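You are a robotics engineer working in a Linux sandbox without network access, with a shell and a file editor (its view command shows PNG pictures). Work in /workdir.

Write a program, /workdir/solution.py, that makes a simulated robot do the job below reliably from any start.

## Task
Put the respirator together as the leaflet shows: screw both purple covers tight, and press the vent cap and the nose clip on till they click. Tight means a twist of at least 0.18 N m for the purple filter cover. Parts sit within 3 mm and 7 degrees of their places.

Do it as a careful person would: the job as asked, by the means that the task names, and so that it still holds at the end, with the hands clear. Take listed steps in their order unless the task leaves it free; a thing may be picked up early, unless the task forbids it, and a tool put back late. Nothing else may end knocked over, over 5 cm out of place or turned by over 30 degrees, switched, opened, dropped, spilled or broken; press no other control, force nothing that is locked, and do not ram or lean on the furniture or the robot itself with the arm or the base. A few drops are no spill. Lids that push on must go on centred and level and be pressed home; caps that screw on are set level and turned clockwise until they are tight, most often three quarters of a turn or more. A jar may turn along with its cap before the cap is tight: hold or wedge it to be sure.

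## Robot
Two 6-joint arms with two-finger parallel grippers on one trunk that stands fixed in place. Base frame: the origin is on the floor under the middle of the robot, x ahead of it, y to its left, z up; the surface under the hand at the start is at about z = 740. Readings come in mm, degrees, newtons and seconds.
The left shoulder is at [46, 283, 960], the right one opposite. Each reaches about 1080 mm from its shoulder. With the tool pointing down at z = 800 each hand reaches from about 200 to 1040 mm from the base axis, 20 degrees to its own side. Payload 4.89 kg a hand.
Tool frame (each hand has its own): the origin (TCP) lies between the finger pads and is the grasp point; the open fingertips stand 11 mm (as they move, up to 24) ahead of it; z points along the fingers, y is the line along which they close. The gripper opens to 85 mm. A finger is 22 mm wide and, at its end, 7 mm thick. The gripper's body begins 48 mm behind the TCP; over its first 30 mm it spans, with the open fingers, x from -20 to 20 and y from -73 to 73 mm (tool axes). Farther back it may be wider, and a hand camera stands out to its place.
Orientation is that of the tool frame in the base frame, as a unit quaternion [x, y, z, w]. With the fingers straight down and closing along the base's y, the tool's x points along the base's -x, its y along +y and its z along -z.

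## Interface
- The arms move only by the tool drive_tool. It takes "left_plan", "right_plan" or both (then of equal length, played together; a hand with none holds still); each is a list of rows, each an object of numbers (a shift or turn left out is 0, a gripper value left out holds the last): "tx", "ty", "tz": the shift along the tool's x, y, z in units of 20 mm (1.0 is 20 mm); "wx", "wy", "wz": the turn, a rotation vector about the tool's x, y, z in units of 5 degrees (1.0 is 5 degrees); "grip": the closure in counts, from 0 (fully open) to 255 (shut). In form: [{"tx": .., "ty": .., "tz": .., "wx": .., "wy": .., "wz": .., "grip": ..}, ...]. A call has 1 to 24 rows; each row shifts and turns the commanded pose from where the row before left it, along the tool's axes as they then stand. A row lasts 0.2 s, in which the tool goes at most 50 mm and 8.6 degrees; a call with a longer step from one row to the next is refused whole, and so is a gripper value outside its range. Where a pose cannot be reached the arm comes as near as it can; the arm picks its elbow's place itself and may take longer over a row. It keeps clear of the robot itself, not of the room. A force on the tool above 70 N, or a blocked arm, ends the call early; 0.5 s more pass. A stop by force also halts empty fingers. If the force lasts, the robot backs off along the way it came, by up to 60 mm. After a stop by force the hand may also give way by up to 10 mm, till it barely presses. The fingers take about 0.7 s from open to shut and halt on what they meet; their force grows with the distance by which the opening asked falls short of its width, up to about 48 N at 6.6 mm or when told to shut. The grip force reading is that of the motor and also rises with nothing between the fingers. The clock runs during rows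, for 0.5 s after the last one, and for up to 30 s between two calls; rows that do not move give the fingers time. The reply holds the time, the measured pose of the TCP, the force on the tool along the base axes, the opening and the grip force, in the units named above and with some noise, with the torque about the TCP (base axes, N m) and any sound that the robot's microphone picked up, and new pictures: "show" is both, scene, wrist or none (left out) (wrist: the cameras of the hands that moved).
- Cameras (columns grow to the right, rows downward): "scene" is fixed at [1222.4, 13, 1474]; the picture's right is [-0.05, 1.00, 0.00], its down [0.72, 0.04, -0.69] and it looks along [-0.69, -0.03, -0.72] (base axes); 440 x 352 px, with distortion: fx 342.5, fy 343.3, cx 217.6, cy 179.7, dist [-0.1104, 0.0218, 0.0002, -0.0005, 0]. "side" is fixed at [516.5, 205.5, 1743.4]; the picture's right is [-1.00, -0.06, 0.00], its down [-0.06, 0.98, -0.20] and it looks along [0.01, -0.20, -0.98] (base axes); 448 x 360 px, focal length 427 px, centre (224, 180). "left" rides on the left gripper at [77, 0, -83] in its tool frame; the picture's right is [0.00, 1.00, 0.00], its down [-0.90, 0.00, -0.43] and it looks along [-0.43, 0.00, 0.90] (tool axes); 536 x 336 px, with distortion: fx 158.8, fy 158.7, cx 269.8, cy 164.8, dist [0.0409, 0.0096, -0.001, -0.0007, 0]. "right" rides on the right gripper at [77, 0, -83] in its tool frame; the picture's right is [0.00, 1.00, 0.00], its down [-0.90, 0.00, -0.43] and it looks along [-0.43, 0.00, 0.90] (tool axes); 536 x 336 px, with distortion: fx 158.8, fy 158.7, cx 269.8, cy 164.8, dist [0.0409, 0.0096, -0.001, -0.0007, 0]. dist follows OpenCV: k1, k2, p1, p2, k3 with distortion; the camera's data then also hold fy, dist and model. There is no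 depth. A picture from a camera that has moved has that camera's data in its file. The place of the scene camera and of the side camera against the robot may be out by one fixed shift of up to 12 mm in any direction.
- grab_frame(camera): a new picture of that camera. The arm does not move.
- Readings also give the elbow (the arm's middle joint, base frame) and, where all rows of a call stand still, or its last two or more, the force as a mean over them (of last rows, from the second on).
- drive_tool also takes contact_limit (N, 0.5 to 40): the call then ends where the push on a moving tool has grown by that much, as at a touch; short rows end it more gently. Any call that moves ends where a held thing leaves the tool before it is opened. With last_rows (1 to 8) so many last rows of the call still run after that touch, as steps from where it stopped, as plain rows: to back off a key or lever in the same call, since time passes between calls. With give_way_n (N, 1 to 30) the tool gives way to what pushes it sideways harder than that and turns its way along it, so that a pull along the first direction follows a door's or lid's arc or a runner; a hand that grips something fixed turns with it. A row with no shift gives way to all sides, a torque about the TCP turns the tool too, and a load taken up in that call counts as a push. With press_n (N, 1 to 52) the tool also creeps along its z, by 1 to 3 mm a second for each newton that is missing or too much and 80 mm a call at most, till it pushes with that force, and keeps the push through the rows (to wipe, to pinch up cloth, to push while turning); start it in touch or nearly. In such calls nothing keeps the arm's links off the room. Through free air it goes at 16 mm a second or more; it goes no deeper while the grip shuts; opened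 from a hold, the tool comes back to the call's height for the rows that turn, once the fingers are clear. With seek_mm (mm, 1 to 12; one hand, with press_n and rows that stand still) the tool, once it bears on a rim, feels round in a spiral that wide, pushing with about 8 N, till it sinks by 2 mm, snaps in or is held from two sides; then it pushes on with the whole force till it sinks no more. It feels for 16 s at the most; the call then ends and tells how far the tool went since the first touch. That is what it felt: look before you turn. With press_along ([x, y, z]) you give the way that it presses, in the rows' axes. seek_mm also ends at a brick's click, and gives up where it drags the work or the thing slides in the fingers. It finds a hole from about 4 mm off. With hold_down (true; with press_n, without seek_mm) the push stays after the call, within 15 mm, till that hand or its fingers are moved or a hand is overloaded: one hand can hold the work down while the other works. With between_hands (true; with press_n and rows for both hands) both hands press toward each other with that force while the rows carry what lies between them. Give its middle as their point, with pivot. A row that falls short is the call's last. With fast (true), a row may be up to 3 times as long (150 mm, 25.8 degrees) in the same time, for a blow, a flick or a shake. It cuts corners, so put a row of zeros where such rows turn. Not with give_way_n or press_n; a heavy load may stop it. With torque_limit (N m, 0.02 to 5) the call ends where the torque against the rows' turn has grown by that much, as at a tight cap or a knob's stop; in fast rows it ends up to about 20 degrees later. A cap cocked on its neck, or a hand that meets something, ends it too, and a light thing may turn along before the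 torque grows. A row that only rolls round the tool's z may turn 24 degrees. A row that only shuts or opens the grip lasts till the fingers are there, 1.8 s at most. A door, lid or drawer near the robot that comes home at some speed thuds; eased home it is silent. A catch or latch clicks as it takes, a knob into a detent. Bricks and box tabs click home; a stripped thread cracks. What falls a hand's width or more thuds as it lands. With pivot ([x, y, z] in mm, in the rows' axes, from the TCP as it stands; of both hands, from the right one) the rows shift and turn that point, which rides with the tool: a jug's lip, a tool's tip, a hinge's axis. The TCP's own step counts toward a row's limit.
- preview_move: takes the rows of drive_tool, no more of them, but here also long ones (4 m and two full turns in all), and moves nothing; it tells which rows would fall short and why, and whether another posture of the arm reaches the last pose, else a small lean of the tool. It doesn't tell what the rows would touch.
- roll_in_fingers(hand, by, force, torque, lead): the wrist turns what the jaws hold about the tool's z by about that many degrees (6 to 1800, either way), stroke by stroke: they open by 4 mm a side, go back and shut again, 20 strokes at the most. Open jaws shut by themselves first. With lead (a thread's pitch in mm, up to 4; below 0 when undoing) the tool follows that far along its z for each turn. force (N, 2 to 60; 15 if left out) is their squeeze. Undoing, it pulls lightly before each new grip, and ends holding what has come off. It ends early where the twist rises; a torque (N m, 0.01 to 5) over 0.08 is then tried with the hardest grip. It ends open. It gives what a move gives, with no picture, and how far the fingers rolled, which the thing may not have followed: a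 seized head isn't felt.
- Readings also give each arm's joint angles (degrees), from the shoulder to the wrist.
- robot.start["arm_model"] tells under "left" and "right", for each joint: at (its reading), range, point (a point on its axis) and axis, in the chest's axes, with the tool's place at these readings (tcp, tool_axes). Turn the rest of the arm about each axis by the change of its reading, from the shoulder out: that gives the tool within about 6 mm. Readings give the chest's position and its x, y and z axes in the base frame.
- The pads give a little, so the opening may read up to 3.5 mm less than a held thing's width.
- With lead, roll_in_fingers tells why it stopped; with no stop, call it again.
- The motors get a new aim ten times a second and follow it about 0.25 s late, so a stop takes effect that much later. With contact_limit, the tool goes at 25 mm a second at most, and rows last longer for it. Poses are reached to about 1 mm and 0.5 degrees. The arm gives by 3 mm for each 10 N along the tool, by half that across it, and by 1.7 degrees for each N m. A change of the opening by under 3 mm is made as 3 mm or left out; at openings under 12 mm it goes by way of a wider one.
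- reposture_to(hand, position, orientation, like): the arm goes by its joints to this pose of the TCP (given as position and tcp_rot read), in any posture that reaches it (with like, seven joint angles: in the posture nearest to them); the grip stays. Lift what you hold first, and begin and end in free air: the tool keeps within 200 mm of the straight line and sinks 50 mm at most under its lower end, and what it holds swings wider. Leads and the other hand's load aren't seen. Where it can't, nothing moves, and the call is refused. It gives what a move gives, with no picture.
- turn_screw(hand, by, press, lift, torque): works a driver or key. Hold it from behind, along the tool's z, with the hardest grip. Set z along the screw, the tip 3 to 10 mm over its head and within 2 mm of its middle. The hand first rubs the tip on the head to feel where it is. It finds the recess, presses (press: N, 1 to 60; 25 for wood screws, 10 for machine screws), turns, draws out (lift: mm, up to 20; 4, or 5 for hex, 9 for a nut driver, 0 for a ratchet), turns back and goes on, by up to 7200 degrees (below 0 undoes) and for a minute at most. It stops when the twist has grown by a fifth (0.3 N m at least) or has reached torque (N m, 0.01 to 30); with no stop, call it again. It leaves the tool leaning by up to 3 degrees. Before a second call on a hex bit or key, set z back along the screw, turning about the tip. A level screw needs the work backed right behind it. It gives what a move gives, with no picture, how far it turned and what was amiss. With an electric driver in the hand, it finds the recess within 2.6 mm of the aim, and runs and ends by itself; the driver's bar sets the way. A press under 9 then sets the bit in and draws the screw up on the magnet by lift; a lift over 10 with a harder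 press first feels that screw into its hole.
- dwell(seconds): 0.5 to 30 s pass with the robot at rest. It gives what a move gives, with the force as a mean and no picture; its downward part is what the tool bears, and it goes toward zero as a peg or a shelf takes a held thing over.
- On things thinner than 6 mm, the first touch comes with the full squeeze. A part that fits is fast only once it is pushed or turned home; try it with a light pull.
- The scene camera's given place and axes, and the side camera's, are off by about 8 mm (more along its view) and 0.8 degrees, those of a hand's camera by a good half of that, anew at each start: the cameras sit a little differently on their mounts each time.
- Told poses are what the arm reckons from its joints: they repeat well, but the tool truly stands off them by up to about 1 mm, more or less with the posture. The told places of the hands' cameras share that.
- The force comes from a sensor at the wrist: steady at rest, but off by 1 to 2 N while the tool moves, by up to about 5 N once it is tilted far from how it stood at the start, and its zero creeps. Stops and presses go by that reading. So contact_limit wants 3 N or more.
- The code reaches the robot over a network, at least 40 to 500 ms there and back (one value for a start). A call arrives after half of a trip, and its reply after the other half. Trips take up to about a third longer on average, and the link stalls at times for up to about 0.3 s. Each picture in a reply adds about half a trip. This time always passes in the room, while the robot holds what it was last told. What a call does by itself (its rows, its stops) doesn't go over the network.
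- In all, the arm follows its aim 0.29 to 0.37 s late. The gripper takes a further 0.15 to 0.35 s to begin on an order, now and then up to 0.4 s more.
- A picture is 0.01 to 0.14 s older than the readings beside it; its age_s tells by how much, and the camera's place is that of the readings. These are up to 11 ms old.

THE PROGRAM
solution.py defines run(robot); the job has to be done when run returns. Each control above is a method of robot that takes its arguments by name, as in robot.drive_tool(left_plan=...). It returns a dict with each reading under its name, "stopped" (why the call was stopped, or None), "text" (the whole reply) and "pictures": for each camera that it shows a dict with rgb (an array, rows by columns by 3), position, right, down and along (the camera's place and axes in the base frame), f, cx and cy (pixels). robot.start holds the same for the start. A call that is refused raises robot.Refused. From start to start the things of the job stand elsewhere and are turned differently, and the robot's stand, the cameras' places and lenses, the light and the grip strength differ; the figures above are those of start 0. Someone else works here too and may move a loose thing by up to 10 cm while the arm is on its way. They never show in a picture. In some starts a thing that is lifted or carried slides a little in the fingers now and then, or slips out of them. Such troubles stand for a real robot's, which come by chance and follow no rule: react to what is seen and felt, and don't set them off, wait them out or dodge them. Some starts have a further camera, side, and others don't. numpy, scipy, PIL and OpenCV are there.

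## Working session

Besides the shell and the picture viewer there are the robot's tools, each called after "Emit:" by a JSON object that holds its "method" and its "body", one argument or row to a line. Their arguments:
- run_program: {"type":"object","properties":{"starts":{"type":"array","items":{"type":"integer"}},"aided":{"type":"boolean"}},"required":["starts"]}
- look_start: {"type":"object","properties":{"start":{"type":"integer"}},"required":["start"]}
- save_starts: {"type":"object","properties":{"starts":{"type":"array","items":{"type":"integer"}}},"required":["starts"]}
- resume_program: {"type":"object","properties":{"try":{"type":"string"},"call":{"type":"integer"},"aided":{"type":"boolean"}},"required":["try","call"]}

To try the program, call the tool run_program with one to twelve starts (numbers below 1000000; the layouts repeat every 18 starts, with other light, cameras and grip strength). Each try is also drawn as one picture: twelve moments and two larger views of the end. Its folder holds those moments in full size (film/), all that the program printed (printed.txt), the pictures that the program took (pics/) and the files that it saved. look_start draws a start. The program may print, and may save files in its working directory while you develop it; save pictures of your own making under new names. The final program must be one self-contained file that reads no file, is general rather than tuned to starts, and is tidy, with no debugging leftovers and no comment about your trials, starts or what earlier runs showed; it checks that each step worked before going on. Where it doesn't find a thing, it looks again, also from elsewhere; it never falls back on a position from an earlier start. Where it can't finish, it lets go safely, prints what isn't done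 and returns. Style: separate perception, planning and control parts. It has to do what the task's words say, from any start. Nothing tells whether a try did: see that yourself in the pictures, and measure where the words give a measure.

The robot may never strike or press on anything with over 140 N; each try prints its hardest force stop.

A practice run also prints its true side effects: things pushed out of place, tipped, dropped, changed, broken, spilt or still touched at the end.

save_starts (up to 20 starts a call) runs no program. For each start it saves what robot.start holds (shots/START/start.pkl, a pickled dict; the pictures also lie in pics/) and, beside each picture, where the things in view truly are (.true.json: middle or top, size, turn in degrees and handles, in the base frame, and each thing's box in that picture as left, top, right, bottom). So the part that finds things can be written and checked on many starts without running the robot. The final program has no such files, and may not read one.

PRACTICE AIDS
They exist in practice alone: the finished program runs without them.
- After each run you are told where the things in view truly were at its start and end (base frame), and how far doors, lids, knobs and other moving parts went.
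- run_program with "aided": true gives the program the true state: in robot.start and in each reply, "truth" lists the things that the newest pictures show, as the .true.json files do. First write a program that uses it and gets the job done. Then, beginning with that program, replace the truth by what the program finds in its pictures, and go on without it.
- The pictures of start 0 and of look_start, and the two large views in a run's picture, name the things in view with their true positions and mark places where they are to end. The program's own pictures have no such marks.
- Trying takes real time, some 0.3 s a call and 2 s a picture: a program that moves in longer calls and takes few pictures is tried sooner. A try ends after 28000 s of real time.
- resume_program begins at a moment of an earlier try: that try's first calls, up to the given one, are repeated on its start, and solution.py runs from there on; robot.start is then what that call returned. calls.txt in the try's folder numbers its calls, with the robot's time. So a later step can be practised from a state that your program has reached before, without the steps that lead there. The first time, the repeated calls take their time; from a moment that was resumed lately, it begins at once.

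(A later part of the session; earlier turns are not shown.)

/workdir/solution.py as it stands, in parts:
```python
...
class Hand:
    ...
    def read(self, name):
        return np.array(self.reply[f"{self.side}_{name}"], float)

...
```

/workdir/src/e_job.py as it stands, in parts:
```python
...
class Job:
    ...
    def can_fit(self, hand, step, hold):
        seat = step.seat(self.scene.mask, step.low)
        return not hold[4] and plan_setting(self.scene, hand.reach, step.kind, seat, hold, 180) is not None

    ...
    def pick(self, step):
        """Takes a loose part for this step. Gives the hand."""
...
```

View /workdir/view/a.png

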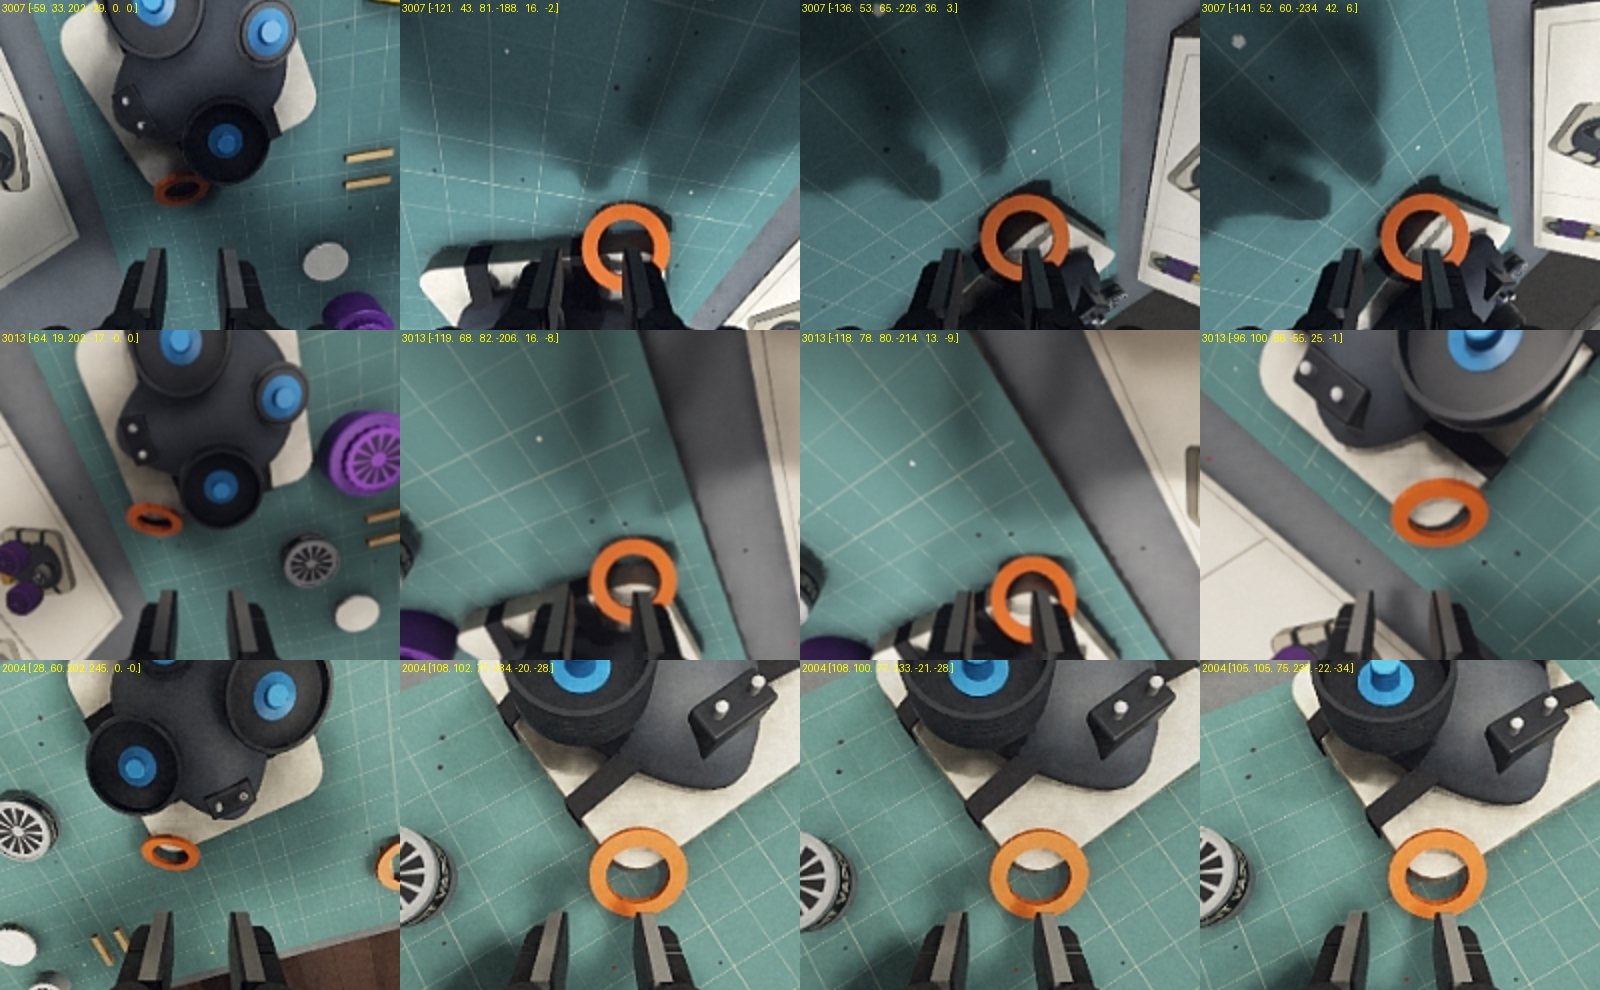

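```bash
cd /workdir && ls && cat build.sh && wc -l src/* && diff -r keep/src_039 src | head -400
```

```text
__pycache__
build.sh
dev
keep
mont.py
pics
runs
sheet.py
shots
solution.py
src
start0
t.py
tru.py
tru2.py
tru3.py
view
#!/bin/sh
cd /workdir; cat src/*.py > solution.py; [ "$1" = final ] || cat dev/trace.py >> solution.py; python3 -m py_compile solution.py && wc -l solution.py
  162 src/a_geometry.py
  152 src/b_view.py
  102 src/b_w_mask.py
  124 src/b_x_parts.py
  118 src/b_y_scene.py
  184 src/c_planning.py
  175 src/d_control.py
  417 src/e_job.py
 1434 total
diff -r keep/src_039/a_geometry.py src/a_geometry.py
12a13
> from scipy.ndimage import maximum_filter
diff -r keep/src_039/b_w_mask.py src/b_w_mask.py
7a8
> NEAR_PLATE = 45.0                           # within this distance the mask may hide a part or prop it up
diff -r keep/src_039/b_x_parts.py src/b_x_parts.py
50a51
>     astray: bool = False                    # it has fallen onto the mask or against it
diff -r keep/src_039/b_y_scene.py src/b_y_scene.py
2a3,33
> def fit_stray(views, kind, pose):
>     """Fits a part at any height and tilt, and tells how well the three best views show it so."""
>     pose, shares = fit_part(views, kind, pose, [X, Y, Z, LEAN_X, LEAN_Y])
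>     if norm(pose[4:]) < 10:
>         pose, shares = fit_part(views, kind, pose * (X + Y + Z), [X, Y, Z])
>     return pose, np.sort(shares)[-3:].mean()
> 
> 
> def find_strays(views, kind, mask, cell=3.0):
>     """The thin parts of a kind that views from all sides show on the mask or close around it."""
>     offsets = grid(np.zeros(6), kind.width + 20, kind.width + 20, cell)
>     distance = kind.distance(offsets)
>     inside, around = (distance < -2) & (norm(offsets) >= kind.bore / 2), (distance > 2) & (distance < 9)
>     points = np.array([grid(mask, 330, 330, cell, z) for z in range(5, 110, 9)])
>     scores = []
>     for view in views:
>         colours = view.sample(view.project(points))
>         shade = view.tint(kind.tint, colours) * np.clip(view.brightness(colours) + 0.9, 0, 1) * view.sees(points)
>         scores.append([mean_over(layer, inside) - mean_over(layer, around) for layer in shade])
>     scores = np.sort(scores, axis=0)[-3:].mean(0) * (box_distance(to_local(mask, points), *PLATE) < NEAR_PLATE)
>     peaks = (scores == maximum_filter(scores, 5)) & (scores > 0.15)
>     strays = []
>     for point in points[peaks][np.argsort(-scores[peaks])[:10]]:
>         leans = [(0, 0)] + [30 * bearing(angle) for angle in range(0, 360, 90)]
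>         fits = [fit_stray(views, kind, make_pose(point, point[2] - kind.face, 0, lean)) for lean in leans]
>         pose, share = fit_stray(views, kind, max(fits, key=lambda fit: fit[1])[0])
>         if share > 0.61 and sum(shows_part(view, kind, pose) for view in views) > 1:
>             strays.append(Part(kind, pose, share, astray=True))
>     return strays
> 
> 
7a39,40
>     if part.astray:                         # it has just been measured from all sides
>         return part.pose
58a92,99
> 
>     def cup_under(self, part):
>         local = to_local(self.mask, part.pose[:3])
>         return next((cup for cup in CUPS if local[2] > RIM - 20 and norm(local[:2] - cup) < 7), None)
> 
>     def note_stray(self, stray):
>         self.parts = [stray] + [part for part in self.parts if part.kind is not stray.kind
>                                 or box_distance(to_local(self.mask, part.pose[:3]), *PLATE) > NEAR_PLATE]
diff -r keep/src_039/c_planning.py src/c_planning.py
124,126c124,129
<     uphill = np.degrees(np.arctan2(part.pose[5], part.pose[4])) if norm(part.pose[4:]) else None
<     yaws = (reach.yaws(part.pose, part.pose[3], 180) if kind.length else
<             reach.yaws(part.pose, uphill, 180) if uphill is not None else reach.yaws(part.pose, scene.board[3], 10))
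---
>     if kind.length:
>         yaws = reach.yaws(part.pose, part.pose[3], 180)
>     elif norm(part.pose[4:]) and part.pose[2] < scene.floor + PLATE_HEIGHT:     # across its slope, to clear the board
>         yaws = reach.yaws(part.pose, np.degrees(np.arctan2(part.pose[5], part.pose[4])), 180)
>     else:
>         yaws = reach.yaws(part.pose, scene.board[3], 10)
129c132
<         for lean in range(0, 41, 4):
---
>         for lean in range(-40 if part.astray else 0, 41, 4):
134c137
<                 worth = room + 3 * min(room - 1, 0) - lean / 2 - 4 * (lean > 0) - abs(option - yaw) / 180
---
>                 worth = room + 3 * min(room - 1, 0) - abs(lean) / 2 - 4 * (lean != 0) - abs(option - yaw) / 180
137c140,141
<                 break
---
>                 if not part.astray:         # on the open board the tool leans only as far as the reach asks
>                     break
diff -r keep/src_039/e_job.py src/e_job.py
126c126
<             return min(part.score, 0.8) - norm(part.pose[:2] - self.working[0].aim[:2]) / 2e4
---
>             return part.astray + min(part.score, 0.8) - norm(part.pose[:2] - self.working[0].aim[:2]) / 2e4
138c138
<                 found = self.confirm(hand, aim, least)
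---
>                 found = (aim, None) if aim.astray else self.confirm(hand, aim, least)
142a143,154
>     def search_mask(self, hand, step):
>         """Looks all round the mask for a fallen thin part. Tells whether it is in this step's cup, or else notes it."""
>         scene, views = self.scene, [self.locate_mask(hand)]
>         for corner in ((70, 70, 0), (70, -70, 0), (-70, -70, 0), (-70, 70, 0)):
>             with suppress(Failed):
>                 views.append(self.look_at(hand, to_world(scene.mask, corner), 285))
>         strays = sorted(find_strays(views, step.kind, scene.mask), key=lambda part: part.score)
>         clearest = {scene.cup_under(part): part for part in strays}
>         if None in clearest and step.xy not in clearest:
>             scene.note_stray(clearest[None])
>         return step.xy in clearest
> 
275c287,290
<         offset, hold = self.inspect(hand, step), plan_hold(step.kind)
---
>         hold, thin = plan_hold(step.kind), step.kind in (RING, DISC)
>         offset = None if step.kind is RING else self.inspect(hand, step)    # one view can't tell a ring's height
>         if thin and offset is None and self.search_mask(hand, step):
>             offset = np.zeros(6)
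280c295
<         if step.kind is RING or step.kind is DISC and not offset.any():     # in its recess it can only be pressed again
---
>         if thin and not offset.any():       # in its recess it can only be pressed again
341a357
>         scene = self.scene
343,346c359
<             hand = self.working[0]
<             self.scene.parts.append(Part(step.kind, make_pose(hand.aim, self.scene.floor)))
<             if self.can_fit(hand, step, plan_hold(step.kind)):
<                 self.fitter = hand          # the part may have fallen onto its seat
---
>             scene.parts.append(Part(step.kind, make_pose(self.working[0].aim, scene.floor)))
352a366,370
>         may_be_on_mask = isinstance(trouble, (Lost, Missing)) or any(part.astray for part in scene.parts)
>         scene.parts = [part for part in scene.parts if not part.astray]
>         if may_be_on_mask and not self.fitter:
>             able = (hand for hand in self.working + self.hands if self.can_fit(hand, step, plan_hold(step.kind)))
>             self.fitter = next(able, None)
365c383,384
<         for tries_left in reversed(range(TRIES)):
---
>         tries_left = TRIES
>         while True:
370c389,390
<                 if not tries_left or isinstance(trouble, Missing):
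---
>                 tries_left -= TRIES // 2 if isinstance(trouble, Missing) else 1
>                 if tries_left <= 0:
```

```bash
cd /workdir && cat src/e_job.py
```

```text
# ======================================================================================
# The job
# ======================================================================================

TRIES = 8
FLUSH = 2.3                                 # a part that is felt higher over its place than this is pushed harder;
PROUD = 3.3                                 # higher than this, it isn't home;
SUNK = 3.5                                  # and where nothing is felt down to this depth, it isn't there
CALIBRATION = ((-155, 250, 0), (-155, 320, 16), (-90, 320, 0), (-90, 250, 12), (0, 250, 0),      # roll, height, slant
               (0, 310, 0), (90, 250, 0), (90, 320, 12), (155, 320, 0), (155, 250, 16))


class Job:
    def __init__(self, robot):
        self.robot = robot
        self.hands = [Hand(robot, side) for side in ("right", "left")]
        self.working = list(self.hands)     # the hands that are not parked
        self.fitter = None                  # the hand that may have left the present part on its seat
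        self.scene = Scene(make_pose((700, 0), TABLE + BOARD_HEIGHT))

    # ---- Moving about. ----

    def park(self, hand):
        if hand in self.working:
            hand.move(*plan_route(self.scene, hand.reach, hand.aim, plan_parking(hand.reach)))
            self.working.remove(hand)

    def go(self, hand, goal):
        for other in self.hands:
            if other is not hand:
                self.park(other)
        self.working = [hand]
        hand.move(*plan_route(self.scene, hand.reach, hand.aim, goal))

    def look_at(self, hand, point, height=255.0, yaw=None, slant=0.0):
        pose = plan_view(self.scene, hand.reach, point, height, hand.aim[3] if yaw is None else yaw, slant)
        if pose is None:
            raise Failed("no view from above is in reach")
        self.go(hand, pose)
        return hand.look()

    def nearest_hands(self, point):
        return sorted(self.hands, key=lambda hand: norm(point[:2] - hand.reach.base[:2]))

    # ---- Finding things. ----

    def find_board(self):
        pictures = self.robot.start["pictures"]
        tools = {hand.side: hand.pose for hand in self.hands}
        board = find_board([View(picture, tool=tools.get(name)) for name, picture in pictures.items()])
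        if board is None:
            board = find_board([self.look_at(hand, np.array([x, hand.reach.base[1] / 3]), 450, 180)
                                for hand in self.hands for x in (400, 700)])
        if board is None:
            raise Failed("the board is not in sight")
        self.scene.board = board

    def sweep(self, height=300.0):
        """Views of the whole board from above, each with the hand that took it."""
        board, views = self.scene.board, []
        for x in (350, 200, 50, -50, -200, -350):
            hand = self.nearest_hands(to_world(board, [np.sign(x) * 300, 0, 0]))[0]
            views.append((hand, self.look_at(hand, to_world(board, [x, 0, 0]), height, board[3] + 180 * (x < 0))))
        return views

    def calibrate(self, hand):
        scene = self.scene
        for _ in range(3):
            yaws = scene.mask[3] + np.arange(0, 180, 5)
            view = self.look_at(hand, scene.mask, 300)
            scene.mask = match_mask(view, scene.mask, 130, yaws, scene.discs)[1]
            ahead = hand.reach.heading(scene.mask) + 180
            views = [self.look_at(hand, scene.mask, height, ahead - roll, slant)
                     for roll, height, slant in CALIBRATION[::1 if hand.roll < 0 else -1]]
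            mount, mask, shares = calibrate(views, scene.mask, scene.discs)
            scene.mask = max((turned_to(mask, mask[3] + half) for half in (0, 180)),
                             key=lambda pose: sum(pin_contrast(view, pose) for view in views))
            if np.sort(shares)[1] > 0.25:
                hand.mount = mount
                return
        raise Failed(f"the {hand.side} camera does not show the mask clearly")

    def take_stock(self):
        scene = self.scene
        self.find_board()
        views = self.sweep()
        scene.mask = max((match_mask(view, make_pose(view.eye, scene.floor), 150, np.arange(0, 180, 15), scene.discs)
                          for _, view in views), key=lambda match: match[0])[1]
        for hand in sorted(self.hands, key=lambda hand: hand not in self.working):
            self.calibrate(hand)
        for hand, view in views:
            view.set_mount(hand.mount)
        views = [view for _, view in views]
        board = find_board(views)
        scene.board = scene.board if board is None else board
        scene.note_parts(views, scene.board, np.add(BOARD, 60), np.inf)
        scene.rails = [part.pose[:3] for part in scene.parts if part.kind.stand]

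    def locate_mask(self, hand):
        for height, spin in ((285, 0), (285, 0), (340, 90), (285, 0)):
            view = self.look_at(hand, self.scene.mask, height, hand.aim[3] + spin)
            if self.scene.note_mask(view):
                return view
        raise Failed("the mask is not in sight")

    def confirm(self, hand, aim, least):
        """Looks for a part where it is thought to lie. Gives it with the view, or else forgets it."""
        def is_it(part):
            return part.kind is aim.kind and norm((part.pose - aim.pose)[:2]) < 30

        for height, spin in ((255, 0), (300, 100)):
            with suppress(Failed):
                view = self.look_at(hand, aim.pose, height, hand.aim[3] + spin)
                self.scene.note_parts([view], aim.pose, (280, 280), 50)
                for part in self.scene.parts:
                    if is_it(part) and part.score > least:
                        return part, view
        self.scene.parts = [part for part in self.scene.parts if not is_it(part)]
        return None

    def locate(self, step):
        """A loose part for this step, seen from above by the hand that is to take it, with the view."""
        def promise(part):
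            return part.astray + min(part.score, 0.8) - norm(part.pose[:2] - self.working[0].aim[:2]) / 2e4

        scene = self.scene
        for sweep_height, least in ((None, 0.4), (300, 0.3), (360, 0.2)):
            if sweep_height:
                views = [view for _, view in self.sweep(sweep_height)]
                scene.note_parts(views, scene.board, np.add(BOARD, 160), np.inf)
            for _ in range(6):
                aim = max((part for part in scene.parts if part.kind is step.kind), key=promise, default=None)
                if aim is None:
                    break
                hand = self.choose_hand(aim, step)
                found = (aim, None) if aim.astray else self.confirm(hand, aim, least)
                if found:
                    return (hand, *found)
        raise Missing(f"no loose {step.kind.name} is in sight")

    def search_mask(self, hand, step):
        """Looks all round the mask for a fallen thin part. Tells whether it is in this step's cup, or else notes it."""
        scene, views = self.scene, [self.locate_mask(hand)]
        for corner in ((70, 70, 0), (70, -70, 0), (-70, -70, 0), (-70, 70, 0)):
            with suppress(Failed):
                views.append(self.look_at(hand, to_world(scene.mask, corner), 285))
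        strays = sorted(find_strays(views, step.kind, scene.mask), key=lambda part: part.score)
        clearest = {scene.cup_under(part): part for part in strays}
        if None in clearest and step.xy not in clearest:
            scene.note_stray(clearest[None])
        return step.xy in clearest

    def choose_hand(self, part, step):
        """The hand that can do most with a part: take it and fit it, or else take it with the least lean."""
        def worth(hand):
            grasp = plan_grasp(self.scene, hand.reach, part, hand.aim[3])
            return -np.inf if grasp is None else self.can_fit(hand, step, grasp[1]) - abs(grasp[1][4])

        return max(self.nearest_hands(part.pose), key=worth)

    def can_fit(self, hand, step, hold):
        seat = step.seat(self.scene.mask, step.low)
        return not hold[4] and plan_setting(self.scene, hand.reach, step.kind, seat, hold, 180) is not None

    # ---- Handling parts. ----

    def approach(self, hand, part, view):
        """Brings the open hand over a part, measuring it on the way. Gives the grasp."""
        scene, views = self.scene, [view]
        part.pose = measure_part(views, part, scene.floor)
        hand.grip(HANDLING[part.kind].wide)
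        for _ in range(4):
            grasp = plan_grasp(scene, hand.reach, part, hand.aim[3])
            if grasp is None:
                raise Failed(f"the {part.kind.name} can't be reached")
            above = hover(grasp[0], part.pose)
            if len(views) > 1 and norm((above - hand.aim)[:3]) < 5 and norm((above - hand.aim)[3:]) < 12:
                hand.move(above)
                return grasp
            self.go(hand, above)
            views.append(hand.look())
            pose = measure_part(views, part, scene.floor)
            if pose is None:
                break
            part.pose = pose
        raise Failed(f"the {part.kind.name} is not where it was seen")

    def close_on(self, hand, kind, pose, tool, hold):
        """From above a part, goes down and grips it."""
        way = np.r_[axes(pose)[:, 2], 0, 0, 0]
        opening = hand.opening
        try:
            touched = hand.feel(tool + 6 * way, step=5.0, force=6.0)
            if not touched:
                hand.settle(tool + 6 * way)
                touched = hand.feel(tool) and (hand.pose - tool) @ way > 2
            if touched:
                raise Failed(f"the fingers met something over the {kind.name}")
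            hand.grip(HANDLING[kind].shut)
            if not hand.grips(HANDLING[kind]):
                raise Failed(f"the fingers did not close on the {kind.name}")
        except Failed:
            hand.release(opening)
            hand.move(hover(tool, pose))
            raise
        x, _, z = relative(turned_to(pose, tool[3]), hand.pose)[:3]
        hand.hold = np.r_[x, hold[1], z, hold[3:]]

    def pick(self, step):
        """Takes a loose part for this step. Gives the hand."""
        hand, part, view = self.locate(step)
        part.score /= 2
        tool, hold = self.approach(hand, part, view)
        self.close_on(hand, part.kind, part.pose, tool, hold)
        self.scene.parts.remove(part)
        hand.move(hover(tool, part.pose), step=20.0)
        if not hand.grips(HANDLING[part.kind]):
            self.put_down(hand, part, tool)
            raise Failed(f"the {part.kind.name} is not held well")
        return hand

    def put_down(self, hand, part, tool):
        """From above a place, lowers the held part till it touches, and leaves it there."""
        way = np.r_[axes(part.pose)[:, 2], 0, 0, 0]
        if not hand.feel(tool + 10 * way, step=5.0, force=6.0):
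            hand.feel(tool - 4 * way)
        hand.release(HANDLING[part.kind].wide)
        hand.move(hover(tool, part.pose), step=20.0)
        self.scene.parts.append(part)

    def lay_down(self, hand, kind):
        """Sets the held part on the board where either hand reaches it well."""
        scene = self.scene
        spot = plan_free_spot(scene, kind, [each.reach for each in self.hands])
        tool = None if spot is None else plan_setting(scene, hand.reach, kind, spot, hand.hold, hand.aim[3], any_yaw=True)
        if tool is None:
            raise Failed(f"there is no free place for the {kind.name}")
        self.go(hand, hover(tool, spot))
        self.put_down(hand, Part(kind, turned_to(spot, tool[3])), tool)

    def fetch(self, step):
        """Gets a part into a hand that can fit it, by way of the board if need be. Gives that hand."""
        hand = self.pick(step)
        if not self.can_fit(hand, step, hand.hold):
            self.lay_down(hand, step.kind)
            hand = self.pick(step)
        return hand

    # ---- Fitting parts. ----

    def aim_at_seat(self, hand, step, hold, height):
        """Brings the hand over a seat. Gives the tool's pose that puts a part with this hold at this height."""
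        for _ in range(3):
            self.locate_mask(hand)
            seat = step.seat(self.scene.mask, height)
            tool = plan_setting(self.scene, hand.reach, step.kind, seat, hold, hand.aim[3])
            if tool is None:
                raise Failed(f"the {step.where} is out of reach")
            self.go(hand, hover(tool, seat))
            if self.scene.mask_stayed(hand.look()):
                return tool
        raise Failed("the mask does not stay where it was seen")

    def set_on(self, hand, step):
        """Lowers the held part onto its seat, and feels for the way in if it is caught above it."""
        tool = self.aim_at_seat(hand, step, hand.hold, step.low)
        hand.clicked = False
        hand.settle(raised(tool, 32 if step.kind is COVER else 20))
        caught = all(hand.feel(tool) and hand.pose[2] - tool[2] > 6.5 for _ in range(3))
        if caught and HANDLING[step.kind].guided and hand.pose[2] - tool[2] < 16:
            hand.press(10, seek_mm=4)
        if hand.pose[2] - tool[2] > 7.5:
            raise Failed(f"the {step.kind.name} does not go down on the {step.where}")
        self.fitter = hand

    def inspect(self, hand, step, proud=0.0):
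        """How far off its place this step's part is seen, or None if neither of two views shows it there."""
        view = self.locate_mask(hand)
        place = step.seat(self.scene.mask, step.foot + proud)
        offset = seat_offset(view, step.kind, place)
        return seat_offset(self.look_at(hand, place, 285), step.kind, place) if offset is None else offset

    def try_seat(self, hand, step):
        """Goes back to a seat after a trouble. If the part is there but yields to a light pull, lays it on the board."""
        hold, thin = plan_hold(step.kind), step.kind in (RING, DISC)
        offset = None if step.kind is RING else self.inspect(hand, step)    # one view can't tell a ring's height
        if thin and offset is None and self.search_mask(hand, step):
            offset = np.zeros(6)
        if offset is None:
            self.fitter = None
            return
        tool = self.aim_at_seat(hand, step, hold, step.foot)
        if thin and not offset.any():       # in its recess it can only be pressed again
            return
        proud = max(self.press_home(hand, step), 0)
        place, tool = step.seat(self.scene.mask, step.foot + proud) + offset, raised(tool, proud) + offset
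        hand.grip(HANDLING[step.kind].loose)
        hand.move(hover(tool, place))
        try:
            self.close_on(hand, step.kind, place, tool, hold)
            fast = hand.feel(raised(tool, 6), step=0.5, force=3.0)
        except Failed:
            return
        if fast:
            hand.move(tool)
            hand.clicked = True
        else:
            self.fitter = None
            self.lay_down(hand, step.kind)

    def press_home(self, hand, step):
        """Pushes a part home with the fingertips, and tells how far it then stands proud."""
        handling = HANDLING[step.kind]
        over = turned_to(step.seat(self.scene.mask, step.foot + handling.top + tip_ahead(handling.tamp)), hand.aim[3])
        hand.move(np.r_[hand.aim[:2], raised(over, 20)[2:]], raised(over, 20), step=10.0)
        hand.grip(handling.tamp)
        hand.feel(raised(over, -6))
        proud = hand.pose[2] - over[2]
        for force in handling.forces if proud > -SUNK else ():
            proud = hand.press(force)[0][2] - over[2] if force else proud
            if hand.clicked if handling.clicks else proud < FLUSH:
                break
        hand.move(raised(over, 30), step=10.0)
        return proud

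    def make_fast(self, hand, step):
        """Screws or presses the part on the seat home, and checks it by touch, sound and sight."""
        kind, handling = step.kind, HANDLING[step.kind]
        tight = kind is not COVER or hand.grips(handling) and hand.screw(handling.loose)
        hand.release(handling.loose)
        proud = self.press_home(hand, step)
        offset = self.inspect(hand, step, max(proud, 0))
        if proud < -SUNK or offset is None:
            raise Failed(f"the {kind.name} is not on the {step.where}")
        if offset.any():
            raise Failed(f"the {kind.name} lies off its place")
        if proud > PROUD:
            raise Failed(f"the {kind.name} stands {proud:.0f} mm proud")
        if not tight:
            raise Failed(f"the {kind.name} does not get tight")
        if handling.clicks and not hand.clicked:
            raise Failed(f"the {kind.name} has not clicked")

    def attempt(self, step):
        if self.fitter:
            self.try_seat(self.fitter, step)
        if not self.fitter:
            self.set_on(self.fetch(step), step)
        self.make_fast(self.fitter, step)
        self.fitter = None
        self.scene.note_fitted(step)

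    def recover(self, step, trouble):
        """Empties the hands after a trouble; a part that is on its seat stays there."""
        scene = self.scene
        if isinstance(trouble, Lost) and not self.fitter:
            scene.parts.append(Part(step.kind, make_pose(self.working[0].aim, scene.floor)))
        for hand in self.hands:
            if hand is self.fitter and hand.hold is not None:
                hand.release(HANDLING[step.kind].loose)
            elif hand.hold is not None:
                with suppress(Lost):
                    self.lay_down(hand, step.kind)
        may_be_on_mask = isinstance(trouble, (Lost, Missing)) or any(part.astray for part in scene.parts)
        scene.parts = [part for part in scene.parts if not part.astray]
        if may_be_on_mask and not self.fitter:
            able = (hand for hand in self.working + self.hands if self.can_fit(hand, step, plan_hold(step.kind)))
            self.fitter = next(able, None)

    # ---- The whole job. ----

    def prepare(self):
        for tries_left in reversed(range(3)):
            try:
                return self.take_stock()
            except Failed:
                if not tries_left:
                    raise

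    def fit(self, step):
        tries_left = TRIES
        while True:
            try:
                return self.attempt(step)
            except Failed as trouble:
                self.recover(step, trouble)
                tries_left -= TRIES // 2 if isinstance(trouble, Missing) else 1
                if tries_left <= 0:
                    raise

    def withdraw(self):
        """Sets down whatever is still held, right where the hand is, and takes both hands away."""
        for hand in self.hands:
            with suppress(Failed):
                if hand.hold is not None:
                    hand.feel(np.r_[hand.aim[:2], self.scene.floor + 20, hand.aim[3:]], step=5.0)
                    hand.release(min(hand.opening + 12, 85))
                self.park(hand)

    def run(self):
        steps = list(STEPS)
        try:
            self.prepare()
            while steps:
                self.fit(steps[0])
                steps.pop(0)
        except Failed as trouble:
            left = ", ".join(f"{step.kind.name} ({step.where})" for step in steps)
            print(f"Stopped: {trouble}. Not done: {left}.")
        finally:
            self.withdraw()


def run(robot):
    Job(robot).run()
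```

```bash
cd /workdir && cat src/c_planning.py src/d_control.py
```

```text
# ======================================================================================
# Planning
# ======================================================================================

TRAVEL = 170.0                              # height of a travelling TCP over the board
HOVER = 50.0                                # length of the straight way to and from a grasp or a seat
SPARE = 8.0                                 # reach that an arm is to keep in hand


@dataclass(frozen=True)
class Handling:
    """How a kind of part is handled. Heights count from its foot."""
    wide: float                             # openings of the fingers: on the way down to the part,
    shut: float                             # as asked for to grip it,
    holding: float                          # as read while it is held,
    loose: float                            # to let go of it on the mask,
    tamp: float                             # and to press it home with the fingertips
    tips: float                             # height of the fingertips while it is held
    top: float                              # and while it is pressed home
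    forces: tuple                           # pushes to try on it, in this order
    aside: float = 0.0                      # how far off its middle it is gripped
    dip: float = 0.0                        # how much deeper it is gripped while it lies on its rails
    guided: bool = True                     # its seat has a post or a rim to feel for
    clicks: bool = False


HANDLING = {
    VALVE: Handling(19.0, 9.0, 12.0, 20.0, 0.0, 2.2, 10.0, (0, 6, 12)),
    RING: Handling(26.0, 8.0, 12.0, 22.0, 27.0, 0.8, 4.3, (6, 12), aside=19.2, guided=False),
    CLIP: Handling(34.0, 16.0, 20.0, 29.0, 0.0, 1.8, 11.3, (20, 35, 45, 52, 52), clicks=True),
    CAP: Handling(54.0, 35.5, 38.6, 48.0, 0.0, 6.0, 20.3, (20, 35, 45, 52, 52), clicks=True),
    CARTRIDGE: Handling(68.0, 48.5, 51.7, 61.0, 0.0, 11.0, 22.5, (20, 35, 50)),
    DISC: Handling(60.0, 43.0, 45.8, 55.0, 15.0, 0.8, 5.0, (0, 5), dip=5.0, guided=False),
    COVER: Handling(82.0, 61.0, 65.6, 76.0, 0.0, 12.0, 40.2, (5,), guided=False),
}


@dataclass(frozen=True)
class Step:
    """A part's place on the mask. Its foot is lowered to the height `low` at most, and is home at `foot`."""
    kind: Kind
    where: str
    xy: tuple
    low: float
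    foot: float

    def seat(self, mask, height):
        return compose(mask, make_pose(self.xy, height))


def in_cups(kind, low, foot):
    return [Step(kind, f"{name} cup", cup, low, foot) for name, cup in zip(("first", "second"), CUPS)]


STEPS = (in_cups(VALVE, 64.0, 68.0) + [Step(VALVE, "vent", VENT, 66.0, 70.0)] + in_cups(RING, RIM, 68.0)
         + [Step(CLIP, "nose", NOSE, 59.0, 62.0), Step(CAP, "vent", VENT, 61.0, 64.0)]
         + in_cups(CARTRIDGE, 72.5, 73.0) + in_cups(DISC, 99.5, 97.0) + in_cups(COVER, 76.0, 74.0))


def hand_hull(opening):
    """Points on the outside of a gripper and its camera, in the tool frame."""
    points = [(x, y, z) for x, y, z in np.array([[20, 73, -48], [45, 60, -80]])]
    for back in (0, 7, 14, 24, 34, 44, 54):
        thick, half = 7 + 0.65 * np.clip(back - 14, 0, 40), 11 + 0.4 * max(back - 25, 0)
        points += [(half, opening / 2 + y, tip_ahead(opening) - back) for y in (0, thick)]
    points = np.vstack([np.array(points) * [x, y, 1] for x in (-1, 0, 1) for y in (-1, 1)])
    return np.vstack([points] + [CAMERA + [x, y, 15] for x in (-25, 0, 25) for y in (-45, -15, 15, 45)])


def clearance(scene, tool, opening, skip=None):
    """Room between a hand and the mask, the loose parts, and the leaflet that slopes up behind the board."""
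    points = hand_hull(opening) @ tool_axes(tool).T + tool[:3]
    on_board = to_local(scene.board, points)
    room = [np.maximum((BOARD[1] / 2 + 7 - on_board[:, 1]) * 0.82 + on_board[:, 2] * 0.57, on_board[:, 2] - 270)]
    if scene.mask is not None:
        local = to_local(scene.mask, points)
        room.append(np.maximum(box_distance(local, *PLATE), local[:, 2] - PLATE_HEIGHT))
        room += [np.maximum(norm(local[:, :2] - (x, y)) - radius, local[:, 2] - z) for x, y, z, radius in scene.discs]
    for part in scene.parts:
        if part is not skip:
            local = to_local(part.pose, points)
            room.append(np.maximum(part.kind.distance(local), local[:, 2] - part.kind.height))
    return np.min(room)


def plan_view(scene, reach, point, height, yaw, slant=0.0):
    """A pose that puts the camera straight over a point, with about this yaw, or None."""
    options = []
    for option in reach.yaws(point, yaw, 15):
        for lean in range(0, 36, 4):
            pose = make_pose((0, 0), 0, option, lean * bearing(reach.heading(point)) + slant * bearing(option))
            pitch = pose[4:] @ bearing(option)
            ahead = height * np.tan(np.radians(min(2, 14 - pitch))) * bearing(option)   # keeps it clear of the fingers
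            pose[:3] = np.r_[point[:2] + ahead, scene.floor + height] - tool_axes(pose) @ CAMERA
            if reach.slack(pose) > SPARE and pitch > -3:
                options.append((abs(wrap(option - yaw)) / 30 + lean / 6, pose))
                break
    options.sort(key=lambda option: option[0])
    return next((pose for _, pose in options if clearance(scene, pose, 85) > 25), None)


def hover(tool, part):
    """Where a hand waits over a part or a seat."""
    return tool + np.r_[HOVER * axes(part)[:, 2], 0, 0, 0]


def workable(reach, tool, part):
    return min(reach.slack(tool), reach.slack(hover(tool, part))) > SPARE


def plan_hold(kind, lean=0.0, on_rails=False):
    """The tool's pose in the frame of a part, when it leans about the line along which the fingers close."""
    handling = HANDLING[kind]
    tips = handling.tips - handling.dip * on_rails + 11 * np.sin(np.radians(abs(lean)))
    hold = make_pose((0, handling.aside), tips, 0, (lean, 0))
    return hold + np.r_[axes(hold)[:, 2] * tip_ahead(handling.holding), 0, 0, 0]


def plan_grasp(scene, reach, part, yaw):
    """The tool's pose and its hold on a part, with much room, little lean and about this yaw, or None."""
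    kind, best, found = part.kind, -np.inf, None
    if kind.length:
        yaws = reach.yaws(part.pose, part.pose[3], 180)
    elif norm(part.pose[4:]) and part.pose[2] < scene.floor + PLATE_HEIGHT:     # across its slope, to clear the board
        yaws = reach.yaws(part.pose, np.degrees(np.arctan2(part.pose[5], part.pose[4])), 180)
    else:
        yaws = reach.yaws(part.pose, scene.board[3], 10)
    for option in yaws:
        outward = np.sign(bearing(option) @ bearing(reach.heading(part.pose)))
        for lean in range(-40 if part.astray else 0, 41, 4):
            hold = plan_hold(kind, lean * outward, scene.on_rails(part))
            tool = compose(turned_to(part.pose, option), hold)
            if workable(reach, tool, part.pose):
                room = min(clearance(scene, tool, HANDLING[kind].wide, part), 8)
                worth = room + 3 * min(room - 1, 0) - abs(lean) / 2 - 4 * (lean != 0) - abs(option - yaw) / 180
                if worth > best and room > -3:
                    best, found = worth, (tool, hold)
                if not part.astray:         # on the open board the tool leans only as far as the reach asks
                    break
    return found


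def plan_setting(scene, reach, kind, place, hold, yaw, any_yaw=False):
    """The tool's pose that brings a held part to a place, with much room and about this yaw, or None."""
    options = []
    for option in reach.yaws(place, place[3], 180 if kind.length and not any_yaw else 15):
        tool = compose(turned_to(place, option), hold)
        if workable(reach, tool, place):
            options.append((min(clearance(scene, tool, HANDLING[kind].loose), 5) - abs(option - yaw) / 180, tool))
    return max(options, key=lambda option: option[0])[1] if options else None


def plan_free_spot(scene, kind, reaches):
    """A place on the board with much room around it, that all these arms reach with ease, or None."""
    points = grid(scene.board, *BOARD, 10.0).reshape(-1, 3)
    room = [-box_distance(to_local(scene.board, points), *BOARD), box_distance(to_local(scene.mask, points), *PLATE) - 25]
    room += [norm((points - part.pose[:3])[:, :2]) - part.kind.radius for part in scene.parts]
    room += [norm(points - rail) - 28 for rail in scene.rails]
    room = np.min(room, axis=0)
    for index in np.argsort(-room):
        above = make_pose(points[index], scene.floor + TRAVEL)
        if all(reach.slack(turned_to(above, reach.heading(above) + 180)) > 3 * SPARE for reach in reaches):
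            return make_pose(above, scene.floor) if room[index] > kind.radius + 5 else None
    return None


def plan_route(scene, reach, start, goal):
    """Poses that lead up, across and down; the high ones are drawn in as far as the arm needs."""
    def high(pose):
        pose = raised(pose, max(scene.floor + TRAVEL - pose[2], 0))
        inward = np.r_[-bearing(reach.heading(pose)), 0, 0, 0, 0]
        return next((pose + inward * k for k in range(0, 120, 5) if reach.slack(pose + inward * k) > SPARE), pose)

    if norm((goal - start)[:3]) < 20 and norm((goal - start)[3:]) < 15:
        return [goal]
    return [high(start), high(goal), goal]


def plan_parking(reach):
    """A pose beside the shoulder, out of the other arm's way."""
    return make_pose(reach.base[:2] + [360, 60 * np.sign(reach.base[1])], TABLE + 340, 180)


# ======================================================================================
# Control
# ======================================================================================

GIVE = 0.4                                  # mm by which an arm yields along the tool for each newton
TIGHT = 0.42                                # N m; well over the twist that counts as tight


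class Failed(Exception):
    """Something did not work; the text says what was seen or felt."""


class Lost(Failed):
    """The part is no longer in the fingers."""


class Missing(Failed):
    """The whole board has been searched for a part in vain."""


class Hand:
    """One arm with its gripper and camera."""

    def __init__(self, robot, side):
        self.robot, self.side = robot, side
        self.reach = Reach(robot.start, side)
        self.reply = robot.start
        self.aim = self.pose                        # the commanded pose, as far as it is known
        self.mount = np.zeros(6)                    # how the camera sits off its told place
        self.hold = None                            # the tool's pose in the frame of the part that it holds
        self.clicked = False

    def read(self, name):
        return np.array(self.reply[f"{self.side}_{name}"], float)

    @property
    def pose(self):
        frame = Rotation.from_quat(self.read("tcp_rot")).as_matrix() @ FLIP
        place = self.read("position")
        return pose_from_axes(place, frame, self.reach.heading(place) + 180 - self.roll)

    @property
    def roll(self):
        return self.reach.roll_sense * self.read("joint angles")[-1]

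    @property
    def opening(self):
        return float(self.read("gripper_width"))

    def _take(self, reply):
        self.reply = reply
        heard = " ".join(line for line in reply["text"].splitlines() if "heard" in line)
        self.clicked |= "snap" in heard or "click" in heard
        return reply["stopped"]

    def _drive(self, rows, **options):
        try:
            stopped = self._take(self.robot.drive_tool(**{self.side + "_plan": rows}, **options))
        except self.robot.Refused as refusal:
            raise Failed(f"a move was refused: {refusal}") from refusal
        if stopped and "left the tool" in stopped:
            self.aim, self.hold = self.pose, None
            raise Lost("the part left the fingers")
        return stopped

    def _rows(self, path, step):
        rows, at = [], self.aim
        for goal in path:
            change = goal - at
            count = int(np.ceil(max(norm(change[:3]) / step, norm(change[3:]) / 7.5, 0.01)))
            for _ in range(count):
                frame, after = tool_axes(at), at + change / count
                spin = Rotation.from_matrix(frame.T @ tool_axes(after)).as_rotvec(degrees=True)
                values = np.r_[(after - at)[:3] @ frame / 20, spin / 5]
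                rows.append(dict(zip(("tx", "ty", "tz", "wx", "wy", "wz"), values.tolist())))
                at = after
        return rows

    def _follow(self, path, step, **options):
        rows = self._rows(path, step)
        for first in range(0, len(rows), 24):
            stopped = self._drive(rows[first:first + 24], **options)
            if stopped:
                self.aim = self.pose
                return stopped
        self.aim = np.array(path[-1], float)
        return None

    def move(self, *path, step=45.0):
        """Goes through poses in free air, and learns from where the tool ends what was truly commanded."""
        if self._follow(path, step):
            raise Failed("the hand met something on its way")
        error = self.pose - self.aim
        if norm(error[:3]) > 10 or norm(error[3:]) > 6:
            self.aim = self.pose
            raise Failed("the arm fell short")
        trust = [1 if norm(error[:3]) > 1.5 else 0.3, 1 if norm(error[3:]) > 1 else 0.3]
        self.aim = self.aim + error * np.repeat(trust, 3)

    def settle(self, goal):
        """Makes up for what a move has missed."""
        for _ in range(3):
            self.move(goal)
            if norm((self.pose - goal)[:3]) < 0.6:
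                break

    def feel(self, goal, step=2.0, force=4.0):
        """Goes straight toward a pose and stops at a touch, which it tells."""
        start = self.aim
        if not self._follow([goal], step, contact_limit=force):
            return False
        way = unit((goal - start)[:3])
        self.aim = np.r_[start[:3] + way * ((self.pose - start)[:3] @ way), goal[3:]]
        return True

    def press(self, force, rows=({},) * 4, **options):
        """Pushes along the fingers while the rows run. Gives the pose under that push and why it was stopped."""
        stopped = self._drive(list(rows), press_n=force, **options)
        pose = self.pose
        given = GIVE * max(self.read("ft_force")[2], 0) * tool_axes(pose)[:, 2]
        self.aim = np.r_[pose[:3] + given, pose[3], self.aim[4:]]
        return pose, stopped

    def grip(self, opening):
        counts = np.interp(opening, [0, 4.3, 11.2, 18.4, 32.4, 45.4, 58.3, 72.4, 85.3],
                           [255, 240, 220, 200, 160, 120, 80, 40, 0])
        self._drive([{"grip": float(counts)}])

    def grips(self, handling):
        """Whether opening and grip force are those of a held part; a single reading of the force may dip."""
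        for _ in range(4):
            if abs(self.opening - handling.holding) < 2.5 and self.read("grip_force") > 4:
                return True
            self.rest()
        return False

    def release(self, opening):
        self.hold = None
        self.grip(opening)

    def rest(self):
        self._take(self.robot.dwell(seconds=0.5))

    def look(self):
        self.rest()
        return View(self.robot.grab_frame(camera=self.side)["pictures"][self.side], self.mount, self.pose)

    def screw(self, loose, most=1200.0):
        """Turns a held cap clockwise until it is tight, and tells whether it got so.

        It pushes all the while, so that the work can't turn along.
        """
        limit, turned, careful, tight = self.reach.roll_limit - 12, 0.0, 0, False
        idle = self.read("moment")[2]
        self.grip(0)
        while turned < most and not tight:
            before = self.roll
            if limit - before < 20:
                pose = self.pose
                self.move(pose)
                self.grip(loose)
                self.move(turned_to(pose, pose[3] + before + limit))
                self.settle(turned_to(pose, pose[3] + before + limit))
                self.grip(0)
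            elif careful:
                self.press(18, [{"wz": 0.3}] * 2 + [{}] * 2)
                careful -= 1
            else:
                rows = [{"wz": 2.0}] * min(int((limit - before) / 10), 22) + [{}] * 2
                careful = 15 * bool(self.press(12, rows, torque_limit=0.2)[1])
            turned += max(self.roll - before, 0)
            tight = self.read("moment")[2] - idle > TIGHT
        self.move(self.pose)
        return tight
```

```bash
cd /workdir && python3 - <<'E'
p='src/e_job.py'
s=open(p).read()
old='''        """Gets a part into a hand that can fit it, by way of the board if need be. Gives that hand."""
        hand = self.pick(step)
        if not self.can_fit(hand, step, hand.hold):
'''
new='''        """Gets a part squarely into a hand that can fit it, by way of the board if need be. Gives that hand."""
        strayed = any(part.astray for part in self.scene.parts)
        hand = self.pick(step)
        if strayed or not self.can_fit(hand, step, hand.hold):
'''
assert old in s
open(p,'w').write(s.replace(old,new))
E
./build.sh final; md5sum solution.py; awk 'length>122' solution.py | wc -l; grep -n "print(" solution.py; python3 -m pyflakes solution.py 2>&1 | head; mkdir -p keep/src_044 && cp src/* keep/src_044/ && cp solution.py keep/solution_044.py; ls runs | tail -3
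```

```text
1435 solution.py
01a9a17c106306528a4d4fd357e7dd8d  solution.py
0
1429:            print(f"Stopped: {trouble}. Not done: {left}.")
python3.13: No module named pyflakes
043_start3011
043_start3013
043_start3015
```

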